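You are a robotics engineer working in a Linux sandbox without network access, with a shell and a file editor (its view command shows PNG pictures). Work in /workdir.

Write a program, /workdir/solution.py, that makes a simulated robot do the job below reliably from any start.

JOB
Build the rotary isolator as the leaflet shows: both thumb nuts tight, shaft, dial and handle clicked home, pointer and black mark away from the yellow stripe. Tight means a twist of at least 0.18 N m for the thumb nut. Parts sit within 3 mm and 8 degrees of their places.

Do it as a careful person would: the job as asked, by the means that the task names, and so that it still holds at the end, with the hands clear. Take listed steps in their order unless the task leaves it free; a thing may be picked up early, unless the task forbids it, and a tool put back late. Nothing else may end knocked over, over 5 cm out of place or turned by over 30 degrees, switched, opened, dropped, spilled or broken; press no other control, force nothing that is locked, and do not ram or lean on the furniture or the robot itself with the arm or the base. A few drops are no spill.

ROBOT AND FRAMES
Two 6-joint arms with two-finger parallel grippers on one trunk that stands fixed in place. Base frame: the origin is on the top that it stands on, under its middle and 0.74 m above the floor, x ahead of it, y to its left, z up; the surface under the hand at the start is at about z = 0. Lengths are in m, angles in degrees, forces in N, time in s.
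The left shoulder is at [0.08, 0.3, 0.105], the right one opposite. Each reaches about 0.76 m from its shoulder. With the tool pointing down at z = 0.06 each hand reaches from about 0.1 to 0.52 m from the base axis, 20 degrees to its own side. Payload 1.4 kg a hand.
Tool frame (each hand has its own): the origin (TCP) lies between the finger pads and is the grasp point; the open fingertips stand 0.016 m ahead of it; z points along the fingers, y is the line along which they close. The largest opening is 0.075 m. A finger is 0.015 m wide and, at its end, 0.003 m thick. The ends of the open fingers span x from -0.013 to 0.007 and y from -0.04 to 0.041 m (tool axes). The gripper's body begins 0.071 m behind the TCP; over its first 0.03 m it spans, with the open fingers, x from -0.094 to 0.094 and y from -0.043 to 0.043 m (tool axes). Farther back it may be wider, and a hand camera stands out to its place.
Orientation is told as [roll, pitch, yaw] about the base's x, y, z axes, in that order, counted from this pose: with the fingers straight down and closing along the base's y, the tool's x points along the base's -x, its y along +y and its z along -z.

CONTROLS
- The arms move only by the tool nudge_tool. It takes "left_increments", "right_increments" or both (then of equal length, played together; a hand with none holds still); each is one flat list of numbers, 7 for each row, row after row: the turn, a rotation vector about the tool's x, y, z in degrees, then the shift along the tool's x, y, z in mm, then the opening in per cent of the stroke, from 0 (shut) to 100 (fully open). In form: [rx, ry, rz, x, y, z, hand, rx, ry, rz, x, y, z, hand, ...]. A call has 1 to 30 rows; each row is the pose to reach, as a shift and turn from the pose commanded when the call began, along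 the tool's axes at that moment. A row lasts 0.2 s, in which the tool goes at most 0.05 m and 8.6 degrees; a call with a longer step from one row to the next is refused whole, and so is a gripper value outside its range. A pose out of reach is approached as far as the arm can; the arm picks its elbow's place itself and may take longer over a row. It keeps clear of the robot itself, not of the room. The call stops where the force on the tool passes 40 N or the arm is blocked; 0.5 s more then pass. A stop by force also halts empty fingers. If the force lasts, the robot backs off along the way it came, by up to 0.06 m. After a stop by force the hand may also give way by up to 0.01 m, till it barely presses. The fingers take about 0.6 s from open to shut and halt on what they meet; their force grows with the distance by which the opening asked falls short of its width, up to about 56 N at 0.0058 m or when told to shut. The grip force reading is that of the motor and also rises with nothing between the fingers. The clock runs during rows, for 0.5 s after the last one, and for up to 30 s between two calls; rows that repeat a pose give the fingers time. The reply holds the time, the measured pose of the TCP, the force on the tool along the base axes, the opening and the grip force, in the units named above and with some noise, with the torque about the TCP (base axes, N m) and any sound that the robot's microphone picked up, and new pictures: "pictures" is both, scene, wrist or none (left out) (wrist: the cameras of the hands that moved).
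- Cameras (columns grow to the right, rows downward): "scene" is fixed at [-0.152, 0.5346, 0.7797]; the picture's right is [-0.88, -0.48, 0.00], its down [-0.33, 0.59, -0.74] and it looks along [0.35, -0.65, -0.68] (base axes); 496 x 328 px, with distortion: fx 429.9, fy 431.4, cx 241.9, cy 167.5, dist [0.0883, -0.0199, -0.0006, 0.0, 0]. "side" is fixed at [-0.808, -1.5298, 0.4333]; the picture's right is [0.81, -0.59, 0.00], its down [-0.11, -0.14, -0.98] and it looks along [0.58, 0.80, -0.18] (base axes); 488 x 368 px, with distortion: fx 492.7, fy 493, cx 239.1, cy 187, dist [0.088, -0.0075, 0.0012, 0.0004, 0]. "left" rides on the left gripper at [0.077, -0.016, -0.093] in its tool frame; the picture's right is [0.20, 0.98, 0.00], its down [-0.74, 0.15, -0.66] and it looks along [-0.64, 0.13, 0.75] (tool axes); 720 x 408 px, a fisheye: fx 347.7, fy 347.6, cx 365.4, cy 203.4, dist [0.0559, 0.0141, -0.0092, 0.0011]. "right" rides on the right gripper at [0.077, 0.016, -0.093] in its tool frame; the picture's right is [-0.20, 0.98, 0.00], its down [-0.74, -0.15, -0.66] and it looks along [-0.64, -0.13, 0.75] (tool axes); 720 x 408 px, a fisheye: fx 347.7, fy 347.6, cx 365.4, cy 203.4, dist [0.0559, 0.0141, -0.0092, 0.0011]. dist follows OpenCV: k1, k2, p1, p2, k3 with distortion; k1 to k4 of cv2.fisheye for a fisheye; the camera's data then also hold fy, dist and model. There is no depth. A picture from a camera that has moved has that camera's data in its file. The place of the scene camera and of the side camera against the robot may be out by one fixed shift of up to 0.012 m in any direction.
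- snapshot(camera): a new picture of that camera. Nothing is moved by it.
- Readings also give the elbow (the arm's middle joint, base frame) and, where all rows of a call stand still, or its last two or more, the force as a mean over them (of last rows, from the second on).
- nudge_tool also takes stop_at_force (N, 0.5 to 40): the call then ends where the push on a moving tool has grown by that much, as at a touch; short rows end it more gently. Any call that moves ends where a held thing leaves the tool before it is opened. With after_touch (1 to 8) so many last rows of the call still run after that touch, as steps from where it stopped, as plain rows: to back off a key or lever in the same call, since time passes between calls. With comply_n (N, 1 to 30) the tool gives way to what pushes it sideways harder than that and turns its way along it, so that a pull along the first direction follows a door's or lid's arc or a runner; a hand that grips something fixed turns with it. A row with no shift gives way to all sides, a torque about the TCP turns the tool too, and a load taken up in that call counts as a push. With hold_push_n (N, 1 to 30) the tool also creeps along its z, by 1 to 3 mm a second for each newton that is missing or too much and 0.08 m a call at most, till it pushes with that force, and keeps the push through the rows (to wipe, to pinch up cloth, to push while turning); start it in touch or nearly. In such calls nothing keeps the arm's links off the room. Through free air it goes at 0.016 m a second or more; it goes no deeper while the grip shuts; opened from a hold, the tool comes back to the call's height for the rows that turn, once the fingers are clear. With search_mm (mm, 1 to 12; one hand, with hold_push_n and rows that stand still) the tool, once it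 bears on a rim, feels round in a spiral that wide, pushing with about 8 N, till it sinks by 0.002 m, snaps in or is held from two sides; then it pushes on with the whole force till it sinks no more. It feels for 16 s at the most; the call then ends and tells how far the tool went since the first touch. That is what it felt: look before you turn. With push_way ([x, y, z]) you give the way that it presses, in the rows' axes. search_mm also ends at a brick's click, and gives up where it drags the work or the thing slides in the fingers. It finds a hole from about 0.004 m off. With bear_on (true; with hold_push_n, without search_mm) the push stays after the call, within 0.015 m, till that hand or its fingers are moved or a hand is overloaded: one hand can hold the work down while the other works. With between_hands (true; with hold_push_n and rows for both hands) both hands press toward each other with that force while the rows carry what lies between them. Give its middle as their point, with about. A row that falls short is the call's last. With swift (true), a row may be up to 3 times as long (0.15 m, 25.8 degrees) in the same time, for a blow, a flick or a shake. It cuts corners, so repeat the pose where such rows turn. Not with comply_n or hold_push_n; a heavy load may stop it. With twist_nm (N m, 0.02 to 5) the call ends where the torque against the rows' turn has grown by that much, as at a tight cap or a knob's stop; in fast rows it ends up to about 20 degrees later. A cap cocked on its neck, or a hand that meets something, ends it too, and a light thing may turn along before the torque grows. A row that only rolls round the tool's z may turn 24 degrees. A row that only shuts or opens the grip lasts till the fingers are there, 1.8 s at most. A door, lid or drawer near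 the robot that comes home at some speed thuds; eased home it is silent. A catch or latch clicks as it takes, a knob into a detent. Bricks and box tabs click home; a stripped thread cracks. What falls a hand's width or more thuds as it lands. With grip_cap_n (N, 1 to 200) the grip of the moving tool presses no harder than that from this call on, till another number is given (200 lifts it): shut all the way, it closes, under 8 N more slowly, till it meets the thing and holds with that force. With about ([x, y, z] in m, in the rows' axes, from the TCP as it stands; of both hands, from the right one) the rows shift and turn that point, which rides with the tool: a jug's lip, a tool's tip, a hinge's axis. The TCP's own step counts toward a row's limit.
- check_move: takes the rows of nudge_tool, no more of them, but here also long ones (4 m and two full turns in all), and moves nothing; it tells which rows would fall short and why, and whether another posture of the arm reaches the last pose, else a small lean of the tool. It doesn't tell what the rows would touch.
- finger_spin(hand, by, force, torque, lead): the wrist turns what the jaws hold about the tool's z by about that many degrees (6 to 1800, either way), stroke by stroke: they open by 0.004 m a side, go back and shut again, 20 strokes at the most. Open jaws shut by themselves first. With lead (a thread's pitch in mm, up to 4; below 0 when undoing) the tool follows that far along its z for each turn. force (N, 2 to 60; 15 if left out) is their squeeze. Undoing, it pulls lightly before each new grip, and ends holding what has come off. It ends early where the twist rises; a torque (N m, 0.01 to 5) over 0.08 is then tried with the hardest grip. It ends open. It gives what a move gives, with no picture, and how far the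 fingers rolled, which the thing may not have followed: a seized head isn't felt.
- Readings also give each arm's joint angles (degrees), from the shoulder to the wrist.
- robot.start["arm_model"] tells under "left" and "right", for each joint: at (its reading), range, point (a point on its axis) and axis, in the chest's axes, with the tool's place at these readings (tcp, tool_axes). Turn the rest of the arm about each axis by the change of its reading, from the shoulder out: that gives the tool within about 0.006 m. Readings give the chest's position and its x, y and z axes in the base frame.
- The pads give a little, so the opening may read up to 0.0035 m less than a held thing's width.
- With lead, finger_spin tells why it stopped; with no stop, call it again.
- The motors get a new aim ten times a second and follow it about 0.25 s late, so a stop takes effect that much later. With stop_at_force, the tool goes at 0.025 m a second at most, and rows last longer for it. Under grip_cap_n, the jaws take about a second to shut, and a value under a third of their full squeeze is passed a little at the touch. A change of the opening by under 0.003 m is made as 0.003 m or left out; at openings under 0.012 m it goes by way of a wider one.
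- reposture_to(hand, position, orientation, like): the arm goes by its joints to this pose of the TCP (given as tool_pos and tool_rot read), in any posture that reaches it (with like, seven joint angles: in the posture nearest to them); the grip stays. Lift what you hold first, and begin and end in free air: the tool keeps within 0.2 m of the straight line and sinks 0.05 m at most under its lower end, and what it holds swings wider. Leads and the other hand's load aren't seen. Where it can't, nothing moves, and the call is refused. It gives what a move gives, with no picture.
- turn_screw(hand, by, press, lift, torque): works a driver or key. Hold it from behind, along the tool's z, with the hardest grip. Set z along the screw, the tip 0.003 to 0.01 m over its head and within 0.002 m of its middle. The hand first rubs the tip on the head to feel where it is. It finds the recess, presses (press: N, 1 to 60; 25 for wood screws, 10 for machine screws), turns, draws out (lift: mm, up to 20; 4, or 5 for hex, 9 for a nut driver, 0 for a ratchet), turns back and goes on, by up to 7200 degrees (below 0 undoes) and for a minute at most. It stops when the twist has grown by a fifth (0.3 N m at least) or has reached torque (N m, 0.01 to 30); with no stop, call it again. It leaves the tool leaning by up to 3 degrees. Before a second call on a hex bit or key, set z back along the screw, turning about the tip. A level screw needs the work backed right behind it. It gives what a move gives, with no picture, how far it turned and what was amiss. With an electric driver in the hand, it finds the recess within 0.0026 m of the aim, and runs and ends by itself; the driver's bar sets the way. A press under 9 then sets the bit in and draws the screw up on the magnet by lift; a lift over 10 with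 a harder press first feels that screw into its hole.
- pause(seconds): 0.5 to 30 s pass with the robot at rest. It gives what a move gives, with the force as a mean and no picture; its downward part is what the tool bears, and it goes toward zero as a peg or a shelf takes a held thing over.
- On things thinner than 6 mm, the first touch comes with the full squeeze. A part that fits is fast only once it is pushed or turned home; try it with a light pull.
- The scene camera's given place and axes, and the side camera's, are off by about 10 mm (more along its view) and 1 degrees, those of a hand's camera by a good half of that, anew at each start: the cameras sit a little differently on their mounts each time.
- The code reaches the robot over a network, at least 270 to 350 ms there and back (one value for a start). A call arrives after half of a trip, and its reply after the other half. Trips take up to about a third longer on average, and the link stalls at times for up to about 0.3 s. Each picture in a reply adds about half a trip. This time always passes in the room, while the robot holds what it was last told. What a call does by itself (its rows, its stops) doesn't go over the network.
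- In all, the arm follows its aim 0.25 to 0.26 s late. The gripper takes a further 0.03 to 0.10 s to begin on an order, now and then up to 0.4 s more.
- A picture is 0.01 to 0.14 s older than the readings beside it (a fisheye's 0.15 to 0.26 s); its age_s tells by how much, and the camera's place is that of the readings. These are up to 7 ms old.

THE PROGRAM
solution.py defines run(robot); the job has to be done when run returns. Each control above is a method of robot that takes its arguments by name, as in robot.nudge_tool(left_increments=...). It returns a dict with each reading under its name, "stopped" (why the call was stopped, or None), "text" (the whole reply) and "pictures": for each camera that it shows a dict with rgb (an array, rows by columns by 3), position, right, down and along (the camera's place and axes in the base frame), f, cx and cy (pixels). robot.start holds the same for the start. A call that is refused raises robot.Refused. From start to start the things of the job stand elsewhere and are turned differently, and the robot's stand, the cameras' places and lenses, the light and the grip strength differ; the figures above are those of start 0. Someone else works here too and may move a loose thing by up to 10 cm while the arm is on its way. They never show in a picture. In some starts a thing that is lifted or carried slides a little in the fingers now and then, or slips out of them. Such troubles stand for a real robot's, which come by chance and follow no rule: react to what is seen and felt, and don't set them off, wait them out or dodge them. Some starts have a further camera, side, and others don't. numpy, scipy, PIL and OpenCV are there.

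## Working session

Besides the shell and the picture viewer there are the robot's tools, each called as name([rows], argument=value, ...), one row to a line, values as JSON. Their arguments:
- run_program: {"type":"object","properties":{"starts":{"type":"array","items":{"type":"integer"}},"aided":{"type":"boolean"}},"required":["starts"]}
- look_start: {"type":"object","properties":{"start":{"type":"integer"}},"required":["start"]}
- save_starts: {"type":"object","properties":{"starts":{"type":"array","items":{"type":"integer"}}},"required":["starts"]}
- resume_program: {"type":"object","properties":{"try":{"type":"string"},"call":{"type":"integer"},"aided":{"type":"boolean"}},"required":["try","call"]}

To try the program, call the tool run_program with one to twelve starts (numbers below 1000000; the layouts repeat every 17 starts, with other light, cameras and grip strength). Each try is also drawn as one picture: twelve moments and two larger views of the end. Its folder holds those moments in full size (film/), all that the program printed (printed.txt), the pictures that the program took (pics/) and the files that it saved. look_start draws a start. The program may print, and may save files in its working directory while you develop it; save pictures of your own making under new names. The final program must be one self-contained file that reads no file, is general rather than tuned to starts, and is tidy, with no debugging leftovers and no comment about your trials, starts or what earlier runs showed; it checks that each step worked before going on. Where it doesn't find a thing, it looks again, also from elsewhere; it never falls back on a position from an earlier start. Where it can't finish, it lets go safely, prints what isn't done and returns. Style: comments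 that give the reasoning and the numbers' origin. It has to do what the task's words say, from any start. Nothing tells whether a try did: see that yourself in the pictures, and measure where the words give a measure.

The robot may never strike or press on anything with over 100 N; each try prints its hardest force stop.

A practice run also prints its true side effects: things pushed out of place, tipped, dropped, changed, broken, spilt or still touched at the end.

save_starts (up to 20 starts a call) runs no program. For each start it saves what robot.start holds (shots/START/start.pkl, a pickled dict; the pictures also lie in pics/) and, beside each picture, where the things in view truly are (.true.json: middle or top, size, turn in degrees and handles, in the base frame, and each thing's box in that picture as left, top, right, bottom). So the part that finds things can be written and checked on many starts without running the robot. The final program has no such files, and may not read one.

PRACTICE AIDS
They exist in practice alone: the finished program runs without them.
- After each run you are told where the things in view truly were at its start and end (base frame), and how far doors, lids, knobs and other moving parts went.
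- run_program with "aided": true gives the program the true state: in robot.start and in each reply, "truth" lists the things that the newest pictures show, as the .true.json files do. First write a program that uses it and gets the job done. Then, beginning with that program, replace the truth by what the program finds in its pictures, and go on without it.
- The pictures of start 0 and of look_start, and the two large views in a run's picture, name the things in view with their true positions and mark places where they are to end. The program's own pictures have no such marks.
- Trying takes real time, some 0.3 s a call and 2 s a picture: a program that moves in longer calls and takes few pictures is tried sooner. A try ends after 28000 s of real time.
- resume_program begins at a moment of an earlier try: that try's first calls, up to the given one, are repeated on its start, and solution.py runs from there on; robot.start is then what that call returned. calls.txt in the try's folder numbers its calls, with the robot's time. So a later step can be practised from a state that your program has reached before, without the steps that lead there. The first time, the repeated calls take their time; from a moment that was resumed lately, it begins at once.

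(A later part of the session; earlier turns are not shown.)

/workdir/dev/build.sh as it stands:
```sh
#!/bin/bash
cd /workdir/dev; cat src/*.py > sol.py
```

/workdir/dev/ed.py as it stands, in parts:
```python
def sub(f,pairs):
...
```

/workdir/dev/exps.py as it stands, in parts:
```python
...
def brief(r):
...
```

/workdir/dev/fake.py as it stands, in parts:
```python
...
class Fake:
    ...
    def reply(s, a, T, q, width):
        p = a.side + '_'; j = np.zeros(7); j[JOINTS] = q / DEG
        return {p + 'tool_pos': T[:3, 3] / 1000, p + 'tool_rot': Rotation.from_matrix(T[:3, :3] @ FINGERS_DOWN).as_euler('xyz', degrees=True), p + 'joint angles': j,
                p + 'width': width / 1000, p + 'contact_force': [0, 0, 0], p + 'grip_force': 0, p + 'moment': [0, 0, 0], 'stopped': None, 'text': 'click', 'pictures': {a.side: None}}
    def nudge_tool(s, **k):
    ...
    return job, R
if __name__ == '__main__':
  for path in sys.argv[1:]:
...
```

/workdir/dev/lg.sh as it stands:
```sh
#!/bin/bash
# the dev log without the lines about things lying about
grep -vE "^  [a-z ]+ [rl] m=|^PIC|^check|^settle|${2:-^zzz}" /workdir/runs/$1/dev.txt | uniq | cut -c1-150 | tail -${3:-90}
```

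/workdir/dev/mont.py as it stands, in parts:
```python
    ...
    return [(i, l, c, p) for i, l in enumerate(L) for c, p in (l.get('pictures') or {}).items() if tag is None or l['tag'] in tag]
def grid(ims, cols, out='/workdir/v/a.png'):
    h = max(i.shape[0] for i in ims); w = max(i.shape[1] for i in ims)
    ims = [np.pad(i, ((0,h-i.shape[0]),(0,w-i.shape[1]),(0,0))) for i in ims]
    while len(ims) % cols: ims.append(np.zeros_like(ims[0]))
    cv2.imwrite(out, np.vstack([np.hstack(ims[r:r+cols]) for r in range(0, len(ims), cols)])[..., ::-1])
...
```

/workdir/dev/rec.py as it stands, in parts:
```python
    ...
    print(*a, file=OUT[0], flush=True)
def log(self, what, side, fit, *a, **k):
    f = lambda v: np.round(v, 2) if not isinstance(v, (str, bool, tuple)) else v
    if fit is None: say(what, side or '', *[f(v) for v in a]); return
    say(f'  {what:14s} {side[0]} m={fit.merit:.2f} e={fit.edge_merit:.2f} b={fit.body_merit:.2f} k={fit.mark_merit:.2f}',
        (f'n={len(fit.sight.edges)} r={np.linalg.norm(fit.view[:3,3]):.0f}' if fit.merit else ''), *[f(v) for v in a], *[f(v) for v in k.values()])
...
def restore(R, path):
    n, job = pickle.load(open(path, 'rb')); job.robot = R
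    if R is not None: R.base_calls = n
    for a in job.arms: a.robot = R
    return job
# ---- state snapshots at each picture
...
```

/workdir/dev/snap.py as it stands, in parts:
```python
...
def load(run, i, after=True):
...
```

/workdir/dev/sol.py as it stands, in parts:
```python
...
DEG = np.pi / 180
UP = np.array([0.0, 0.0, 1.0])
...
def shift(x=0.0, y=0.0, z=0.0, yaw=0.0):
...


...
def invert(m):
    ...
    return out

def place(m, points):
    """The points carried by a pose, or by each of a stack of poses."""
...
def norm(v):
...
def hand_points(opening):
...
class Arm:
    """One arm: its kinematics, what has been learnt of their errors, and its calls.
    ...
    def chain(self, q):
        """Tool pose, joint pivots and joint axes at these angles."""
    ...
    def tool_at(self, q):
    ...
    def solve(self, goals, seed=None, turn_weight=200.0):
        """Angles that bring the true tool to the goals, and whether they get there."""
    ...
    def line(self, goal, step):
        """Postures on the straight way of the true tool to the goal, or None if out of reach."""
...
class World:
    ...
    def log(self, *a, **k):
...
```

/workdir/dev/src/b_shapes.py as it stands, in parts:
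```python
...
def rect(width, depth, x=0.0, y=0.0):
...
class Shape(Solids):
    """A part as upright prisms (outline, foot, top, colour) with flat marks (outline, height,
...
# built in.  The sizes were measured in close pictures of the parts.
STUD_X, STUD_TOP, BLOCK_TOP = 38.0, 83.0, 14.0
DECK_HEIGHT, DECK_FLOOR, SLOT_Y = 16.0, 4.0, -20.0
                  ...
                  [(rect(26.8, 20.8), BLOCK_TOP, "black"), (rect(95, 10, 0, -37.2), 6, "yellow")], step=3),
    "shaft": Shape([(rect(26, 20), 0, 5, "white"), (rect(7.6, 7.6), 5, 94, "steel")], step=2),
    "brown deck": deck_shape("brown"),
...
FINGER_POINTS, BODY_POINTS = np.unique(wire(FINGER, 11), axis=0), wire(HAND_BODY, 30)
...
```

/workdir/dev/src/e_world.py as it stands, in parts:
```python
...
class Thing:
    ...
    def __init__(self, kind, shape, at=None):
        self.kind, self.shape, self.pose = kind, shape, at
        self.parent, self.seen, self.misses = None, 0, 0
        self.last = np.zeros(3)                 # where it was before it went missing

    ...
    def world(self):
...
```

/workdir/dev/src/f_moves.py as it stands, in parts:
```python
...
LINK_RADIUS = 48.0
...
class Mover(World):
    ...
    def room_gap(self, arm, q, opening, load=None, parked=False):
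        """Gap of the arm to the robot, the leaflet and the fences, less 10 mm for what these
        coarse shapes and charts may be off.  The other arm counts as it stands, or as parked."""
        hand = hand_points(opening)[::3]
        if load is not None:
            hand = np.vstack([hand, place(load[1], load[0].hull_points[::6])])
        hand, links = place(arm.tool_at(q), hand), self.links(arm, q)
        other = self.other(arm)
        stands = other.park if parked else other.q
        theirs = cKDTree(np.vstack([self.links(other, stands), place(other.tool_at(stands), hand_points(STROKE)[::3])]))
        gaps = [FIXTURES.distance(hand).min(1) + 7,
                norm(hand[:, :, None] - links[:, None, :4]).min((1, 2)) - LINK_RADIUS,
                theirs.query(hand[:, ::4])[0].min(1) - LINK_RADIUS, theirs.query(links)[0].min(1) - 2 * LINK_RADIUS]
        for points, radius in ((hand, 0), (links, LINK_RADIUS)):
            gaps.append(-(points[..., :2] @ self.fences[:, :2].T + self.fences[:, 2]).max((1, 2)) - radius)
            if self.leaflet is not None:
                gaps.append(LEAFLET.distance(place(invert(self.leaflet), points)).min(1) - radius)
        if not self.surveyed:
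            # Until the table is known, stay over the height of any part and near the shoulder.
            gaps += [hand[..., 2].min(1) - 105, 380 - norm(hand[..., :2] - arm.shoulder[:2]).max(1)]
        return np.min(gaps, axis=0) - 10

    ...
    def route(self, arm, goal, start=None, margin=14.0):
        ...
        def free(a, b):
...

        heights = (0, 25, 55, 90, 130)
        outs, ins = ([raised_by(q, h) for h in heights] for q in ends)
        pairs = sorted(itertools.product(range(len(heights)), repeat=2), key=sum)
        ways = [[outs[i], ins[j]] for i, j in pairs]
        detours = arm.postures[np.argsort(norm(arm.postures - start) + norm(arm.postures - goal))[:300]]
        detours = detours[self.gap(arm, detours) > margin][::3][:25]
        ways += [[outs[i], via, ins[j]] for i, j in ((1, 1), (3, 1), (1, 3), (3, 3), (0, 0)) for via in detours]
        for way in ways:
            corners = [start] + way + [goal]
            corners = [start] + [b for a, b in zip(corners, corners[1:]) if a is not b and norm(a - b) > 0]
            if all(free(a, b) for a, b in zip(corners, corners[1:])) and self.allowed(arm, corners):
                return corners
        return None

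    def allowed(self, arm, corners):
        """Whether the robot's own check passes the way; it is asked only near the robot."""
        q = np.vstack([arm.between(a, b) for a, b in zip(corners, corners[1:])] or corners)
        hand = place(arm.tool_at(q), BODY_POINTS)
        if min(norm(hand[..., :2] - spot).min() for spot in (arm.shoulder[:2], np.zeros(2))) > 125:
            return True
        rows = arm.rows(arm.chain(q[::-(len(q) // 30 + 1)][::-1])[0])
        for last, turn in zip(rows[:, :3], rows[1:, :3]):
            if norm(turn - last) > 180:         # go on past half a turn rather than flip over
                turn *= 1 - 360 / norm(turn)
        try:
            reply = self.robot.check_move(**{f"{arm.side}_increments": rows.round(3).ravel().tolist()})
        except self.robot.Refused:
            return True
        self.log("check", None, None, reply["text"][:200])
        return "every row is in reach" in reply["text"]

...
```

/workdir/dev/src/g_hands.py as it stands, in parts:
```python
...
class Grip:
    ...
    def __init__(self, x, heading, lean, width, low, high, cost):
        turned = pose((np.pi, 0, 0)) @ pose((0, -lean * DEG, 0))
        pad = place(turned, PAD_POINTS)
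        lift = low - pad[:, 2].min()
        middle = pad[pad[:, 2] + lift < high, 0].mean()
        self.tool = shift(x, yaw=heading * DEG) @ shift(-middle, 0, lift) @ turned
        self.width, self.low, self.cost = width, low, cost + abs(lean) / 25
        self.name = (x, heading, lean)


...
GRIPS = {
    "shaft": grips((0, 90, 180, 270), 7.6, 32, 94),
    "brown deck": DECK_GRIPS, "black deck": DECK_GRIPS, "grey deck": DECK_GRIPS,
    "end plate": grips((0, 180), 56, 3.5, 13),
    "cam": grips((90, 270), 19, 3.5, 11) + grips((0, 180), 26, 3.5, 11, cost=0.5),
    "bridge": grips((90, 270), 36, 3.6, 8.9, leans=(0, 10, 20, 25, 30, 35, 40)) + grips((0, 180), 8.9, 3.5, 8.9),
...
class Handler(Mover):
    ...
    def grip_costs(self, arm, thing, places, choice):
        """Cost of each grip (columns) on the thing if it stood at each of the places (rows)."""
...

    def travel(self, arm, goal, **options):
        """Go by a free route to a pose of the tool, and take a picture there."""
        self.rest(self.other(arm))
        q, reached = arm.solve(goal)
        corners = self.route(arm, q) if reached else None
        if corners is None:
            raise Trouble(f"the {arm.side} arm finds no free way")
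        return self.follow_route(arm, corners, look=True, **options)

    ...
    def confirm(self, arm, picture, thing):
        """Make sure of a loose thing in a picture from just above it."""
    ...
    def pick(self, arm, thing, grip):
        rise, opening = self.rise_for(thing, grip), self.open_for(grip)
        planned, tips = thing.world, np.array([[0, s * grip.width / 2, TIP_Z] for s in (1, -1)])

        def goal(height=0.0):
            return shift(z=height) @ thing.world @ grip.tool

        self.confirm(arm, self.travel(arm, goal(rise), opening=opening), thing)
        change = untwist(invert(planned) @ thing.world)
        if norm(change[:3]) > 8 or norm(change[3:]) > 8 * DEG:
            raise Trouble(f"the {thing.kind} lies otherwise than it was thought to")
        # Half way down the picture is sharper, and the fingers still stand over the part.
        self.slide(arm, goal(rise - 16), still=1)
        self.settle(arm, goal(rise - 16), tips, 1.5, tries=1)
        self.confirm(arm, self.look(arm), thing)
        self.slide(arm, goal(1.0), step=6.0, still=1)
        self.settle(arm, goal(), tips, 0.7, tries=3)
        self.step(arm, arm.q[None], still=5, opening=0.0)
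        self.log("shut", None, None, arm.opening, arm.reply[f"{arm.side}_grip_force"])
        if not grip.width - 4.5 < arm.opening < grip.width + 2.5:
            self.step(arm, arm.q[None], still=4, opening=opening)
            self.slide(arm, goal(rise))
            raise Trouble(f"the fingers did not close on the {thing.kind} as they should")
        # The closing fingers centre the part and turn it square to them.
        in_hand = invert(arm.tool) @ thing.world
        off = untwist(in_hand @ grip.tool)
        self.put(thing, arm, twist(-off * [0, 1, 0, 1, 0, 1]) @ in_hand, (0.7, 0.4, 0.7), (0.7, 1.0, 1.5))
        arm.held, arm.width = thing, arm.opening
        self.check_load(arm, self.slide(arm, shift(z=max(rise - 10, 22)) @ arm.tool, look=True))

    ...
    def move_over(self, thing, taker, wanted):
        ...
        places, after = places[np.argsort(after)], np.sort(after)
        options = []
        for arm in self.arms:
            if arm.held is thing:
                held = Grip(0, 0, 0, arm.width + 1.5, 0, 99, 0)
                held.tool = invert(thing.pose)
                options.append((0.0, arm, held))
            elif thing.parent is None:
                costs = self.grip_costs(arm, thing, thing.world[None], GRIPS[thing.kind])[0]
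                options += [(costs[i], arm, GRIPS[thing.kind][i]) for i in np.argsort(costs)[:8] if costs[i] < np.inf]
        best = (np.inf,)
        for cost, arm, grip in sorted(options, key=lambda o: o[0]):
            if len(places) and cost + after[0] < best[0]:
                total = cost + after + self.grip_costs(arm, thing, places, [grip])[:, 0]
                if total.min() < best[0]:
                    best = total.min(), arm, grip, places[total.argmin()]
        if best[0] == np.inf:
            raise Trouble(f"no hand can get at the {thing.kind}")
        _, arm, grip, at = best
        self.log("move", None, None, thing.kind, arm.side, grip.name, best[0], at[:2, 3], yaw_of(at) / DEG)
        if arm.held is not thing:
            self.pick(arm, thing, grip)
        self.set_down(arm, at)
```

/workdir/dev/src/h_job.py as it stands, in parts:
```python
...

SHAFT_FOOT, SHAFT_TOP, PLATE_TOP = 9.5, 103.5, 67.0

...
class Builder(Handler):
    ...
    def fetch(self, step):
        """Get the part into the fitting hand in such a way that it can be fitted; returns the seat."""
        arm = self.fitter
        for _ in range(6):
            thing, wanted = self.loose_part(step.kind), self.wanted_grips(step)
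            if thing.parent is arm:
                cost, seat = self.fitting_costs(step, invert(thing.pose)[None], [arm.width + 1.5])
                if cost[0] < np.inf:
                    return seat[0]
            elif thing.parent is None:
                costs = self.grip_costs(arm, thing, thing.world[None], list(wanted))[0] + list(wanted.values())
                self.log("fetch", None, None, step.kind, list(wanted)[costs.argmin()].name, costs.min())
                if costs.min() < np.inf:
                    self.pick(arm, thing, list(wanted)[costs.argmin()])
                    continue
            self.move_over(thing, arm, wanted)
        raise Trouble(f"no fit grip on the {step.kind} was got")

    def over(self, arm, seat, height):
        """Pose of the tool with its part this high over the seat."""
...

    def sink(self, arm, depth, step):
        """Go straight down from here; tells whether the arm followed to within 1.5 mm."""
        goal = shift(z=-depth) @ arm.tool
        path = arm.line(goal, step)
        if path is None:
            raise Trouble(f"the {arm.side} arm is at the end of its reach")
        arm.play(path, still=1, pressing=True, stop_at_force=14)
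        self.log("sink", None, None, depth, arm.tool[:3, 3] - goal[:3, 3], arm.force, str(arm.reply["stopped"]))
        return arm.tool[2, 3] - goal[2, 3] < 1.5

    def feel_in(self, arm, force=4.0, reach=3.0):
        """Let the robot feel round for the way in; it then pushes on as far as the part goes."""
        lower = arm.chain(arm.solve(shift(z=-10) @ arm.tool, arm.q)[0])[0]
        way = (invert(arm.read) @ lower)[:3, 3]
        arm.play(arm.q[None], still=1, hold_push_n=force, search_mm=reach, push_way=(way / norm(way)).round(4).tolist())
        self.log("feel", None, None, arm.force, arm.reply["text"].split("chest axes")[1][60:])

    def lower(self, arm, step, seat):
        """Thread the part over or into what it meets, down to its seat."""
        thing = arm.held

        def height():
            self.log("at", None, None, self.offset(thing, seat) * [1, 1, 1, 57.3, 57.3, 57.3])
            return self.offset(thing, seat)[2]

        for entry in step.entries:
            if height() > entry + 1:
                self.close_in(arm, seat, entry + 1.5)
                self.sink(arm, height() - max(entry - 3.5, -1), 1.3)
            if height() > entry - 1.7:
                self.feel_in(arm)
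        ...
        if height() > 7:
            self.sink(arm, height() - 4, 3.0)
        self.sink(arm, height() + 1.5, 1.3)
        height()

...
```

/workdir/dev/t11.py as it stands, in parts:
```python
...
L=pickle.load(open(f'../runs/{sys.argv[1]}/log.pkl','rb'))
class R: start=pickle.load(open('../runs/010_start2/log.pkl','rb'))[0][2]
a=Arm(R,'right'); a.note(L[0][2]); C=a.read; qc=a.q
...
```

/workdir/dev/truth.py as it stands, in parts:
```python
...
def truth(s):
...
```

```bash
cd /workdir/dev; cat > t12.py <<'E'
import pickle,re
from sol import *
import matplotlib; matplotlib.use('Agg'); import matplotlib.pyplot as plt
out=pickle.load(open('../runs/017_start2/sc.pkl','rb'))
class R: start=pickle.load(open('../runs/010_start2/log.pkl','rb'))[0][2]
a=Arm(R,'right')
keep=[(q,t) for q,t in out if 'every' in t or ('body' in t and 'no clear' in t)]
q=np.array([k[0] for k in keep]); bad=np.array(['every' not in k[1] for k in keep])
T,piv,ax=a.chain(q); P=T[:,:3,3]
cam=place(T,np.array([[85.,16,-100]]))[:,0]; rail=place(T,np.array([[-94.,0,-85]]))[:,0]
if __name__=='__main__':
  print(piv[0].round(),a.home/DEG,a.low/DEG,a.high/DEG)
  f,A=plt.subplots(2,3,figsize=(15,10))
  for k,(n,p) in enumerate([('tcp',P),('cam',cam),('wrist',piv[:,4])]):
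    A[0,k].scatter(p[:,0],p[:,1],c=np.where(bad,'r','g'),s=8); A[0,k].set_title(n); A[0,k].axis('equal')
    A[1,k].scatter(norm(p[:,:2]-a.shoulder[:2]),p[:,2],c=np.where(bad,'r','g'),s=8)
  plt.tight_layout(); plt.savefig('/workdir/v/a.png',dpi=80)
E
python t12.py
```

```text
Traceback (most recent call last):
  File "/workdir/dev/t12.py", line 3, in <module>
    import matplotlib; matplotlib.use('Agg'); import matplotlib.pyplot as plt
    ^^^^^^^^^^^^^^^^^
ModuleNotFoundError: No module named 'matplotlib'
```

View /workdir/v/a.png

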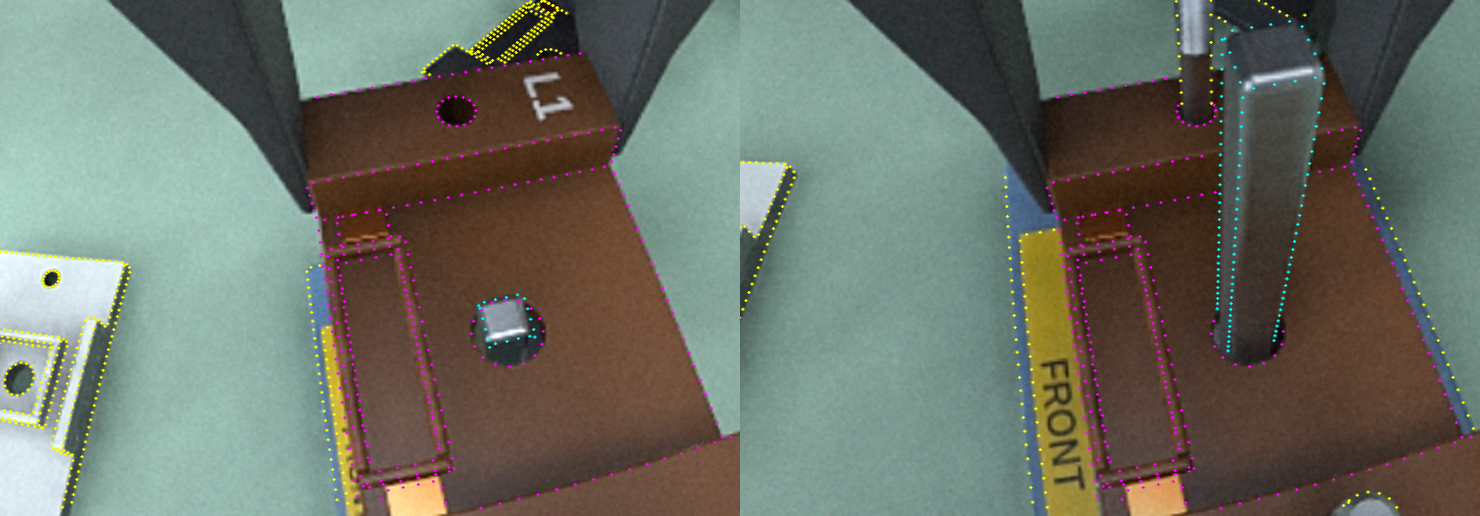

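```bash
cd /workdir/dev; cat > t12.py <<'E'
import pickle,re
from sol import *
from scipy.optimize import minimize
np.set_printoptions(linewidth=200,suppress=True,precision=1)
out=pickle.load(open('../runs/017_start2/sc.pkl','rb'))
class R: start=pickle.load(open('../runs/010_start2/log.pkl','rb'))[0][2]
a=Arm(R,'right')
keep=[(q,t) for q,t in out if 'every' in t or ('body' in t and 'no clear' in t)]
q=np.array([k[0] for k in keep]); bad=np.array(['every' not in k[1] for k in keep])
T,piv,ax=a.chain(q); P=T[:,:3,3]
cam=place(T,np.array([[85.,16,-100]]))[:,0]
if __name__=='__main__':
  print(piv[0].round(),a.home/DEG,a.low/DEG,a.high/DEG)
  im=np.full((900,1500,3),255,np.uint8)
  for k,p in enumerate([P,cam,piv[:,4]]):
    for x,b in zip(p,bad):
        c=(0,0,255) if b else (0,160,0)
        cv2.circle(im,(int(500*k+300+x[1]*-.7-210),int(330-x[0]*.7)),2,c,-1)
        cv2.circle(im,(int(500*k+20+1.2*norm(x[:2]-a.shoulder[:2])),int(890-x[2]*1.1)),2,c,-1)
    for x in (a.shoulder,np.zeros(3)): cv2.circle(im,(int(500*k+300+x[1]*-.7-210),int(330-x[0]*.7)),35,(0,0,0),1)
    for r in (0,100,200,300): cv2.line(im,(int(500*k+20+1.2*r),500),(int(500*k+20+1.2*r),890),(180,180,180)); cv2.line(im,(500*k,int(890-1.1*r)),(500*k+450,int(890-1.1*r)),(180,180,180))
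  cv2.imwrite('/workdir/v/a.png',im)
E
python t12.py
```

```text
[[  60. -300.   64.]
 [  80. -299.  105.]
 [ -45. -306.  338.]
 [ 197. -292.  269.]
 [ 245. -290.  200.]
 [ 209. -280.  162.]] [ 0.2 24.9 72.9 81.9 90.   0.8] [-146.5  -86.5    3.5  -86.5    3.5 -116.5] [171.5 116.5 173.5  86.5 176.5 116.5]
```

View /workdir/v/a.png

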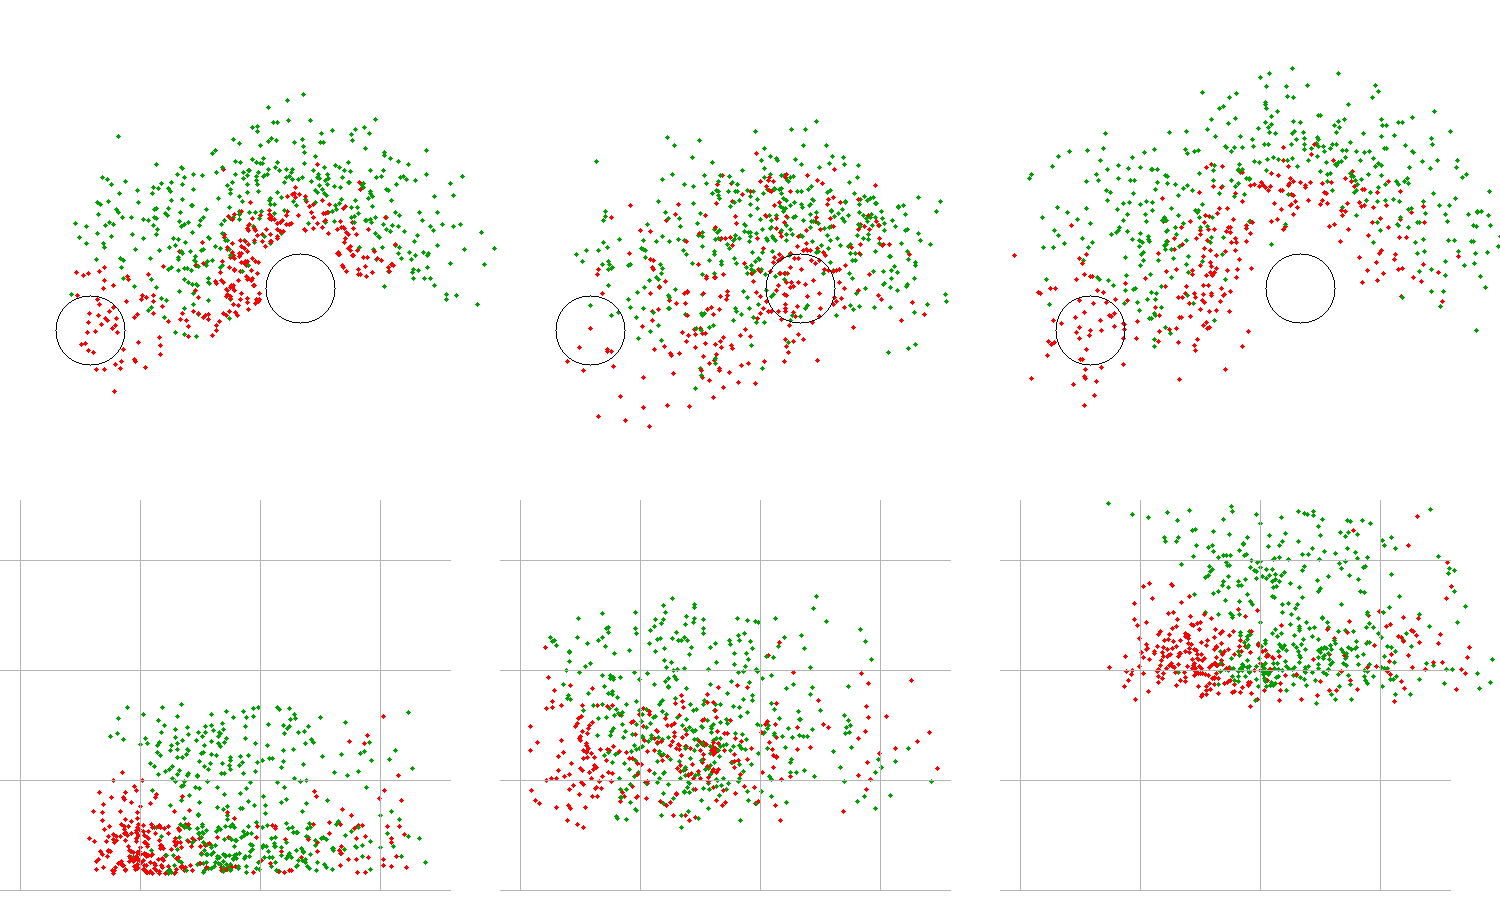

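```bash
cd /workdir/dev; cat > t13.py <<'E'
from t12 import *
Ti=invert(T)
out_dir=piv[:,1]-piv[:,0]; out_dir[:,2]=0; out_dir/=norm(out_dir)[:,None]
H=hand_points(75); HW=place(T,H)
def dist(c):  # exact-ish distance from points c (N,3) to the hand's points
    return norm(HW-c[:,None]).min(1)
def gaps(p):
    g=[]
    g.append(dist(a.shoulder+out_dir*p[0]+UP*p[1])-p[2])
    g.append(dist(a.shoulder+out_dir*p[3]+UP*p[4])-p[5])
    g.append(dist(np.tile([p[6],0,p[7]],(len(T),1)))-p[8])
    g.append(dist(np.tile([p[9],0,p[10]],(len(T),1)))-p[11])
    g.append(dist(np.tile([p[12],p[13],p[14]],(len(T),1)))-p[15])
    return np.array(g)
def loss(p): m=gaps(p).min(0)*np.where(bad,-1,1); return np.logaddexp(0,-m/4).sum()
p=np.array([0,30,70, 15,105,70, 0,40,70, -20,200,70, 20,-180,0,40.])
for k in range(2):
    p=minimize(loss,p,method='Powell',options=dict(maxfev=4000,xtol=.3)).x; g=gaps(p); m=g.min(0)
    print(p,loss(p),((m<0)!=bad).sum(),np.bincount(g.argmin(0)[bad]),np.sort(m[bad])[-12:],np.sort(m[~bad])[:12])
w=((m<0)!=bad)&(np.abs(m)>8)
for i in np.flatnonzero(w): print(bad[i],m[i].round(),P[i],cam[i],q[i]/DEG)
E
time python t13.py | cut -c1-220 | head -50
```

```text
[  34.3   89.5   34.6   -8.6  134.3   28.3   -5.6   23.5   67.4  -75.3  152.    65.    37.  -257.2  -30.7   98.6] 113.98140911396685 46 [125  20  24  35  67] [ 3.6  4.3  4.4  5.9  7.7  8.6 10.6 11.3 13.  13.5 19.2 20.8] 
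[  40.3  103.9   28.3  -36.9  134.3   38.7    3.7   32.7   56.7  -76.8  152.1   65.9   40.  -251.9  -32.1   94.8] 107.07417466058537 36 [121  18  19  40  73] [ 4.4  4.4  4.8  6.8  7.1 11.1 12.9 13.9 15.  16.2 19.5 20.4] 
True 14.0 [  92.8 -433.3   18. ] [  13.4 -445.3  123.1] [-55.9 -21.1 147.2  57.7  91.9 -72. ]
False -21.0 [ 178.  -351.4   22.7] [ 127.7 -280.4  122.2] [-32.  -20.5 144.9  54.1  87.5  15.4]
True 16.0 [ 126.  -246.1  107.1] [  67.3 -280.3  220.5] [ 46.6 -22.  129.3  83.6  93.3  -1.7]
True 20.0 [ 100.  -416.9   57.3] [ 147.7 -347.4  159.2] [-83.7 -24.  139.1  65.3  88.5  31.1]
True 13.0 [  93.7 -430.8   21.3] [ 163.3 -397.8  128.8] [-95.3 -18.6 145.4  56.1  85.6  48.3]
False -15.0 [ 171.8 -352.8   18. ] [  52.2 -380.3   67.1] [-37.9 -48.9 157.7  54.1  68.3 -57.1]
False -15.0 [  73.7 -462.3   25.3] [ 121.  -358.    91.3] [-82.2 -30.5 149.2  43.9  98.6  22. ]
False -9.0 [ 124.3 -137.    22.2] [  26.3 -209.6   73.1] [ 76.8 -32.3 152.   38.8 105.8  27.8]
True 19.0 [ 181.8 -228.7   72.4] [  96.2 -262.2  167.5] [ 37.8 -20.5 133.3  65.5  96.2  -0.5]
False -15.0 [ 115.1 -162.4   68.7] [  17.4 -233.   123. ] [ 78.1 -39.7 143.6  56.9 106.1  29.2]
True 11.0 [  98.1 -222.2   82.7] [  50.8 -278.   192.8] [ 68.4 -23.5 134.9  77.   92.8   1.7]
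False -18.0 [  64.8 -146.7   17.8] [  31.4 -228.5  116.2] [ 80.2 -14.4 142.1  49.8  84.8   8.3]
True 15.0 [ 135.7 -380.8   56.5] [ 123.8 -309.9  167.4] [-56.7 -17.9 137.2  67.9  86.8  12.9]
False -15.0 [ 204.9 -348.9   16. ] [ 133.6 -261.    84.3] [-16.5 -31.7 151.8  43.6  98.3  24.8]
real	2m59.194s
user	2m22.207s
sys	0m37.007s
```

```bash
cd /workdir/dev; cat > t13.py <<'E'
from t12 import *
out_dir=piv[:,1]-piv[:,0]; out_dir[:,2]=0; out_dir/=norm(out_dir)[:,None]
near_own=norm(P[:,:2]-a.shoulder[:2])<norm(P[:,:2])+20
T,bad,out_dir,P,q,piv=[v[near_own] for v in (T,bad,out_dir,P,q,piv)]
def gaps(p):
    S=p[:16].reshape(4,4); B=p[16:].reshape(-1,3)
    c=place(T,S[:,:3]); b=a.shoulder+out_dir[:,None]*B[:,:1]+UP*B[:,1:2]
    return (norm(c[:,:,None]-b[:,None])-S[:,3:]-B[:,2]).reshape(len(T),-1)
def loss(p):
    g=gaps(p); m=-3*np.log(np.exp(-g/3).sum(1)+1e-30)*np.where(bad,-1,1); return np.logaddexp(0,-m/3).sum()+1e-4*((p-p0)**2).sum()
p0=np.array([0,0,-10,30, -50,0,-80,50, -45,0,-140,45, 0,0,-60,40,  0,30,60, 20,105,55.])
p=minimize(loss,p0,method='BFGS',options=dict(maxiter=300)).x; g=gaps(p); m=g.min(1)
print(len(m),p[:16].reshape(4,4),p[16:].reshape(-1,3),loss(p),((m<0)!=bad).sum(),np.bincount(g.argmin(1)[bad]),np.sort(m[bad])[-12:],np.sort(m[~bad])[:12],sep='\n')
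for i in np.flatnonzero(((m<0)!=bad)&(np.abs(m)>6)): print(bad[i],m[i].round(),P[i],q[i]/DEG)
E
time python t13.py | cut -c1-220 | head -40
```

```text
533
[[   8.3   32.9   14.5    3.9]
 [ -36.6   -3.5  -66.3   58.6]
 [   2.1  -14.7 -125.1   27.3]
 [  68.6   15.3  -80.3   15.5]]
[[ 88.6  31.7  22.6]
 [ 45.5 111.9  32.6]]
70.79286242587924
24
[  8   1  20 138   0  13   2  26]
[ 1.5  2.3  2.4  3.4  4.   5.   6.4  8.3  8.9  9.3 14.  14.3]
[-13.8  -9.2  -8.1  -7.8  -6.8  -1.6  -1.5  -0.8  -0.4   0.2   0.2   0.8]
True 9.0 [  56.4 -150.6   46.8] [ 83.1 -24.9 140.8  66.2  97.6  92.1]
False -8.0 [  44.1 -201.2   75.9] [ 98.  -39.  140.4  71.3  97.6  33. ]
True 14.0 [ 100.  -416.9   57.3] [-83.7 -24.  139.1  65.3  88.5  31.1]
False -8.0 [ 171.8 -352.8   18. ] [-37.9 -48.9 157.7  54.1  68.3 -57.1]
False -9.0 [ 124.5 -234.4   34.9] [ 32.5 -25.3 145.9  64.1  89.3  25.3]
True 8.0 [  92.3 -152.3   32.8] [ 86.4 -14.3 138.3  63.5  83.2 -77. ]
True 6.0 [  17.5 -161.7   44.4] [116.7 -37.1 147.5  58.7 112.1  70.6]
True 14.0 [  26.6 -148.3   20.6] [127.2 -13.5 143.7  55.1  99.4 -60.8]
False -14.0 [ 152.  -311.6   29.6] [-13.6 -31.9 148.9  61.8  93.5  27.9]
False -7.0 [ 183.8 -290.8   15.3] [ 26.2 -18.9 147.4  56.9  93.8 -53.5]
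True 9.0 [ 135.7 -380.8   56.5] [-56.7 -17.9 137.2  67.9  86.8  12.9]
real	0m2.134s
user	0m2.172s
sys	0m0.078s
```

```bash
cd /workdir/dev; grep -h "stopped in row" ../runs/016_start2/dev.txt | cut -c60-; python - <<'E'
from ed import *
sub('b_shapes.py',[("38.0, 83.0, 14.0","38.0, 83.0, 16.0"),
 ('''Shape([(rect(26, 20), 0, 5, "white"), (rect(7.6, 7.6), 5, 94, "steel")], step=2)''','''Shape([(rect(26, 20), 0, 6, "white"), (rect(7.6, 7.6), 6, 93.6, "steel")], step=2)''')])
sub('h_job.py',[("9.5, 103.5, 67.0","10.0, 104.0, 69.0")])
sub('f_moves.py',[("""        for points, radius in ((hand, 0), (links, LINK_RADIUS)):""",
"""        # The robot itself keeps the palm about 92 mm from the front of the shoulder.
        tool, pivots, _ = arm.chain(q)
        front = arm.shoulder + (pivots[:, 1] - pivots[:, 0]) * [2.2, 2.2, 0] + 112 * UP
        gaps.append(norm(place(tool, np.array([[-37.0, 0, -66]]))[:, 0] - front) - 92 + 10)
        for points, radius in ((hand, 0), (links, LINK_RADIUS)):"""),
("""        for way in ways:
            corners = [start] + way + [goal]
            corners = [start] + [b for a, b in zip(corners, corners[1:]) if a is not b and norm(a - b) > 0]
            if all(free(a, b) for a, b in zip(corners, corners[1:])) and self.allowed(arm, corners):
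                return corners
        return None
""","""        refusals = 0
        for way in ways:
            corners = [start] + way + [goal]
            corners = [start] + [b for a, b in zip(corners, corners[1:]) if a is not b and norm(a - b) > 0]
            if refusals < 12 and all(free(a, b) for a, b in zip(corners, corners[1:])):
                if self.allowed(arm, corners):
                    return corners
                refusals += 1
        return None

    def accepts(self, arm, goal):
        \"\"\"Whether the robot would let the tool go to this pose, coming from well outside.\"\"\"
        q = arm.solve(goal)[0]
        outside = [np.r_[p[0], arm.home[1:5], p[5]] for p in (arm.q, q)]
        outside[1][0] = np.clip(q[0], -50 * DEG, 50 * DEG)
        return not self.near_robot(arm, q[None]) or self.allowed(arm, [arm.q, *outside, q], "another posture")

    @staticmethod
    def near_robot(arm, q):
        hand = place(arm.tool_at(q), BODY_POINTS)
        return min(norm(hand[..., :2] - spot).min() for spot in (arm.shoulder[:2], np.zeros(2))) < 125
"""),
("def allowed(self, arm, corners):","def allowed(self, arm, corners, or_else=\"every row\"):"),
("""        hand = place(arm.tool_at(q), BODY_POINTS)
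        if min(norm(hand[..., :2] - spot).min() for spot in (arm.shoulder[:2], np.zeros(2))) > 125:
            return True
""","""        if not self.near_robot(arm, q):
            return True
"""),
("""return "every row is in reach" in reply["text"]""","""return "every row is in reach" in reply["text"] or or_else in reply["text"]""")])
sub('g_hands.py',[("""    def travel(self, arm, goal, **options):""","""    def pick_costs(self, arm, thing, choice, added=0.0):
        \"\"\"Cost of each grip on a thing where it lies.  Grips that have failed on it cost more,
        and the cheapest ones have been passed by the robot's own check.\"\"\"
        costs = self.grip_costs(arm, thing, thing.world[None], choice)[0] + added
        costs += [2.5 * thing.tried.count((arm.side, g.key)) for g in choice]
        for i in np.argsort(costs):
            if costs[i] == np.inf or self.accepts(arm, thing.world @ choice[i].tool):
                break
            costs[i] = np.inf
        return costs

    def travel(self, arm, goal, **options):"""),
("self.name = (x, heading, lean)","self.key = (x, heading, lean)"),
("grip.name","grip.key"),
("""        self.confirm(arm, self.travel(arm, goal(rise), opening=opening), thing)
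""","""        thing.tried.append((arm.side, grip.key))
        self.confirm(arm, self.travel(arm, goal(rise), opening=opening), thing)
"""),
("        arm.held, arm.width = thing, arm.opening\n","        arm.held, arm.width, thing.tried = thing, arm.opening, []\n"),
("""                costs = self.grip_costs(arm, thing, thing.world[None], GRIPS[thing.kind])[0]
""","""                costs = self.pick_costs(arm, thing, GRIPS[thing.kind])
""")])
sub('e_world.py',[("self.parent, self.seen, self.misses = None, 0, 0","self.parent, self.seen, self.misses, self.tried = None, 0, 0, []")])
sub('h_job.py',[("self.grip_costs(arm, thing, thing.world[None], list(wanted))[0] + list(wanted.values())","self.pick_costs(arm, thing, list(wanted), list(wanted.values()))"),
("argmin()].name","argmin()].key"),
('''    def sink(self, arm, depth, step):
        """Go straight down from here; tells whether the arm followed to within 1.5 mm."""
        goal = shift(z=-depth) @ arm.tool
''','''    def sink(self, arm, goal, step):
        """Go straight down to a pose, but no farther than the part lets the arm go."""
'''),
('self.log("sink", None, None, depth, arm.tool[:3, 3] - goal[:3, 3], arm.force, str(arm.reply["stopped"]))\n        return arm.tool[2, 3] - goal[2, 3] < 1.5\n','self.log("sink", None, None, arm.tool[:3, 3] - goal[:3, 3], arm.force, str(arm.reply["stopped"])[:20])\n'),
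("self.sink(arm, height() - max(entry - 3.5, -1), 1.3)","self.sink(arm, self.over(arm, seat, max(entry - 3.5, -1)), 1.3)"),
("""            self.sink(arm, height() - 4, 3.0)
        self.sink(arm, height() + 1.5, 1.3)""","""            self.sink(arm, self.over(arm, seat, 4), 3.0)
        self.sink(arm, self.over(arm, seat, -1.5), 1.3)"""),
('arm.reply["text"].split("chest axes")[1][60:])\n\n','arm.reply["text"].split("chest axes")[1].partition("\\n")[2])\n\n'),
('arm.reply["text"].split("chest axes")[1][60:])\n   ','arm.reply["text"].split("chest axes")[1].partition("\\n")[2])\n   '),
])
E
sed -i 's/    for a in job.arms: a.robot = R\n    return job/X/' rec.py; python - <<'E'
s=open('/workdir/dev/rec.py').read()
s=s.replace("    if R is not None: R.base_calls = n\n","    if R is not None: R.base_calls = n\n    for t in job.things: t.__dict__.setdefault('tried', [])\n")
open('/workdir/dev/rec.py','w').write(s)
E
bash build.sh; printf "import sys; sys.path.insert(0,'/workdir/dev')\nfrom drive import run\n" > /workdir/solution.py; echo '{"ck":"010_start2/ck_e.pkl","until":4}' > cfg.json; timeout 500 python fake.py 010_start2/ck_e.pkl 2>&1 | tail -5
```

```text
6 (right hand): the force on the tool changed by as much as was asked; the commanded pose now lies on the row's line, as far along as the tool got
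    ~~~~~~~~~~~~~~~^^^^^
  File "/workdir/dev/sol.py", line 1830, in press_home
    self.log("press", None, None, depth, arm.tool[:3, 3] - start[:3, 3], arm.force, arm.reply["text"].split("chest axes")[1].partition("\n")[2])
                                                                                    ~~~~~~~~~~~~~~~~~~~~~~~~~~~~~~~~~~~~~^^^
IndexError: list index out of range
```

```bash
cd /workdir/dev; sed -i 's/arm.reply\["text"\].split("chest axes")\[1\].partition("\\n")\[2\]/arm.reply["text"]/' src/h_job.py; python - <<'E'
s=open('/workdir/dev/rec.py').read()
s=s.replace("f = lambda v: np.round(v, 2) if not isinstance(v, (str, bool, tuple)) else v","f = lambda v: brief(v) if isinstance(v, str) else np.round(v, 2) if not isinstance(v, (bool, tuple)) else v")
s=s.replace("def log(self","def brief(t): return ' | '.join(l for l in t.split('\\n') if not l.startswith(('left_', 'right_', 'chest', 'clock', 'right joints', 'left joints')))\ndef log(self")
open('/workdir/dev/rec.py','w').write(s)
E
sed -i "s/'text': 'click'/'text': 'heard: snap'/" fake.py; bash build.sh; timeout 500 python fake.py 010_start2/ck_e.pkl 2>&1 | tail -5
```

```text
010_start2/ck_e.pkl shaft:21 brown:26 cam TROUBLE no hand can get at the cam | 47 calls 15 pics 294 rows 4 s
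```

resume_program(try="010_start2", call=31)

```text
start 2: the program ran to its end; ended at 145 s after 19 calls; force stops 0; side effects: is shaft is still touched; picture: runs/018_start2/film.png
truly, at the start (base frame, m): contact deck middle [0.221, 0.074, 0.008], turned 133.0 degrees; contact bridge middle [0.216, -0.414, 0.005], turned 161.0 degrees; switch cam middle [0.405, -0.19, 0.006], turned -103.0 degrees; contact deck middle [0.358, -0.005, 0.008], turned -144.0 degrees; contact bridge middle [0.296, -0.477, 0.005], turned -156.0 degrees; switch cam middle [0.106, -0.2, 0.006], turned -140.0 degrees; contact deck middle [0.185, 0.213, 0.008], turned 38.0 degrees; contact bridge middle [0.253, -0.573, 0.005], turned -95.0 degrees; switch cam middle [0.145, -0.35, 0.006], turned -179.0 degrees; end plate middle [0.148, -0.105, 0.007], turned -103.0 degrees; square shaft middle [0.222, -0.043, 0.047], turned -123.0 degrees; thumb nut middle [0.164, -0.564, 0.007], turned 39.0 degrees; thumb nut middle [0.412, -0.257, 0.007], turned 59.0 degrees; dial plate middle [0.291, -0.317, 0.012], turned -157.0 degrees; switch handle middle [0.405, -0.447, 0.015], turned 124.0 degrees; isolator base middle [0.295, -0.15, 0.042], turned -90.0 degrees
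truly, at the end (base frame, m): contact deck middle [0.221, 0.074, 0.008], turned 133.0 degrees; contact bridge middle [0.216, -0.414, 0.005], turned 161.0 degrees; switch cam middle [0.405, -0.19, 0.006], turned -103.0 degrees; contact deck middle [0.358, -0.005, 0.008], turned -144.0 degrees; contact bridge middle [0.296, -0.477, 0.005], turned -156.0 degrees; switch cam middle [0.106, -0.2, 0.006], turned -140.0 degrees; contact deck middle [0.185, 0.213, 0.008], turned 38.0 degrees; contact bridge middle [0.253, -0.573, 0.005], turned -95.0 degrees; switch cam middle [0.145, -0.35, 0.006], turned -179.0 degrees; end plate middle [0.148, -0.105, 0.007], turned -103.0 degrees; square shaft middle [0.289, -0.205, 0.142], turned -91.0 degrees; thumb nut middle [0.164, -0.564, 0.007], turned 39.0 degrees; thumb nut middle [0.412, -0.257, 0.007], turned 59.0 degrees; dial plate middle [0.291, -0.317, 0.012], turned -157.0 degrees; switch handle middle [0.405, -0.447, 0.015], turned 124.0 degrees; isolator base middle [0.3, -0.152, 0.042], turned -85.0 degrees
ck 0h 43; TROUBLE the shaft can't be made out in the fingers
TROUBLE the shaft can't be made out in the fingers
TROUBLE the right arm is at the end of its reach
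```

```bash
cd /workdir/dev; ./lg.sh 018_start2
```

```text
STEP 0 shaft
fetch  shaft (0.0, 90, 0) 1.07
shut  7.0 50.5
held  [  -0.75   -0.11   48.05 -127.29 -126.37    0.41]
CHECKPOINT 0h 43
held  [  -0.79   -0.1    48.12 -127.36 -126.39    0.29]
at  [-54.34  -0.67  88.58   0.09  -0.19  -0.66]
held  [  -0.78   -0.1    48.12 -127.37 -126.39    0.3 ]
TROUBLE the shaft can't be made out in the fingers
STEP 0 shaft
held  [  -0.77   -0.1    48.11 -127.37 -126.37    0.32]
TROUBLE the shaft can't be made out in the fingers
STEP 0 shaft
held  [-24.54   0.64  41.86 107.29 119.19  34.08]
at  [-53.55 -14.02  90.2  -28.52   6.73 -10.93]
TROUBLE the right arm is at the end of its reach
```

```bash
cd /workdir/dev; cat t9.py | head -40; python - <<'E'
from truth import *
for s in range(17):
    o=[]
    for x in truth(s):
        p=np.array(x['centre'][:2])*1000; r=np.hypot(p[0]-60,p[1]+300); l=np.hypot(p[0]-60,p[1]-300); c=np.hypot(*p)
        if min(r,l)<150 or c<150 or min(r,l)>430: o.append(f"{x['name'].split()[-1]}({p[0]:.0f},{p[1]:.0f}) r{min(r,l):.0f} c{c:.0f}")
    print(s,len(truth(s)),'; '.join(o))
print(truth(0)[0])
E
```

```text
# offline: planning on a replayed survey
import sys,time,rec,sol,t6
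from sol import *
t6.Mover=Builder
w=t6.replay(sys.argv[1]); rec.OUT[0]=sys.stdout; w.surveyed=True
if w.base.pose is None: w.put(w.base,None,shift(295,-150,0,-90*DEG),1,1)
for a in w.arms: a.q=a.home; w.choose_park(a); print((a.park/DEG).round(),w.gap(a,np.array([a.park,a.home])))
for s in w.steps:
    t0=time.time()
    try: W=w.wanted_grips(s)
    except Trouble as e: print(e); W={}
    t=next(t for t in w.things if t.kind==s.kind and t.parent is None)
    if t.pose is not None:
      print(s.kind,'%.1fs'%(time.time()-t0),{a.side:[(g.name,round(c+g.cost,1),round(float(p),1)) for (g,c),p in sorted(zip(ch.items(),w.grip_costs(a,t,t.world[None],list(ch))[0]),key=lambda x:x[0][1]+x[0][0].cost)[:6]] for a,ch in W.items()})
    w.put(t,w.base,s.seat,1,1)
0 16 plate(144,11) r301 c144; cam(177,-389) r147 c427
1 16 deck(-6,-199) r121 c199; deck(75,69) r231 c102; shaft(185,-245) r137 c307; cam(479,-467) r451 c669; handle(445,-593) r484 c741; nut(534,-313) r474 c619; nut(584,-367) r528 c690
2 16 cam(106,-200) r110 c226; cam(145,-350) r99 c379
3 16 bridge(138,-369) r104 c394; deck(447,103) r434 c459; plate(75,-128) r173 c148; nut(347,-636) r442 c725
4 16 bridge(121,-393) r111 c411; plate(157,-291) r97 c331; leaflet(578,-180) r532 c605
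5 16 bridge(143,-6) r305 c143; bridge(170,-299) r110 c344
6 16 plate(148,-207) r128 c254; leaflet(567,-254) r509 c621; cam(193,-348) r141 c398
7 16 deck(527,104) r506 c537; plate(387,17) r432 c387; leaflet(585,-227) r530 c627
8 16 plate(120,-35) r272 c125; cam(142,-214) r119 c257
9 16 deck(378,-6) r433 c378; handle(151,-281) r93 c319
10 16 deck(42,156) r145 c162; deck(103,-97) r208 c141; leaflet(532,-154) r494 c554; handle(130,-375) r103 c397; nut(144,-229) r110 c271
11 16 bridge(73,-171) r130 c186; deck(113,90) r217 c144; plate(182,-353) r133 c397; leaflet(561,-160) r520 c583
12 16 deck(2,137) r173 c137; deck(70,-95) r205 c118; cam(181,-323) r123 c370; handle(586,-434) r543 c729; nut(603,-295) r543 c671
13 16 bridge(134,-344) r86 c369; plate(135,-179) r142 c224; cam(181,-273) r124 c328
14 16 cam(111,-432) r142 c446
15 16 bridge(127,-358) r89 c380; leaflet(562,-101) r540 c571; cam(111,-175) r135 c207
16 16 leaflet(580,-213) r527 c618; cam(171,-267) r116 c317; handle(152,-195) r140 c247
{'name': 'contact bridge', 'centre': [0.332, -0.11, 0.005], 'size': [0.036, 0.009, 0.01], 'yaw': -144.0, 'tilt': 0, 'foot_top_z': [0.0, 0.01]}
```

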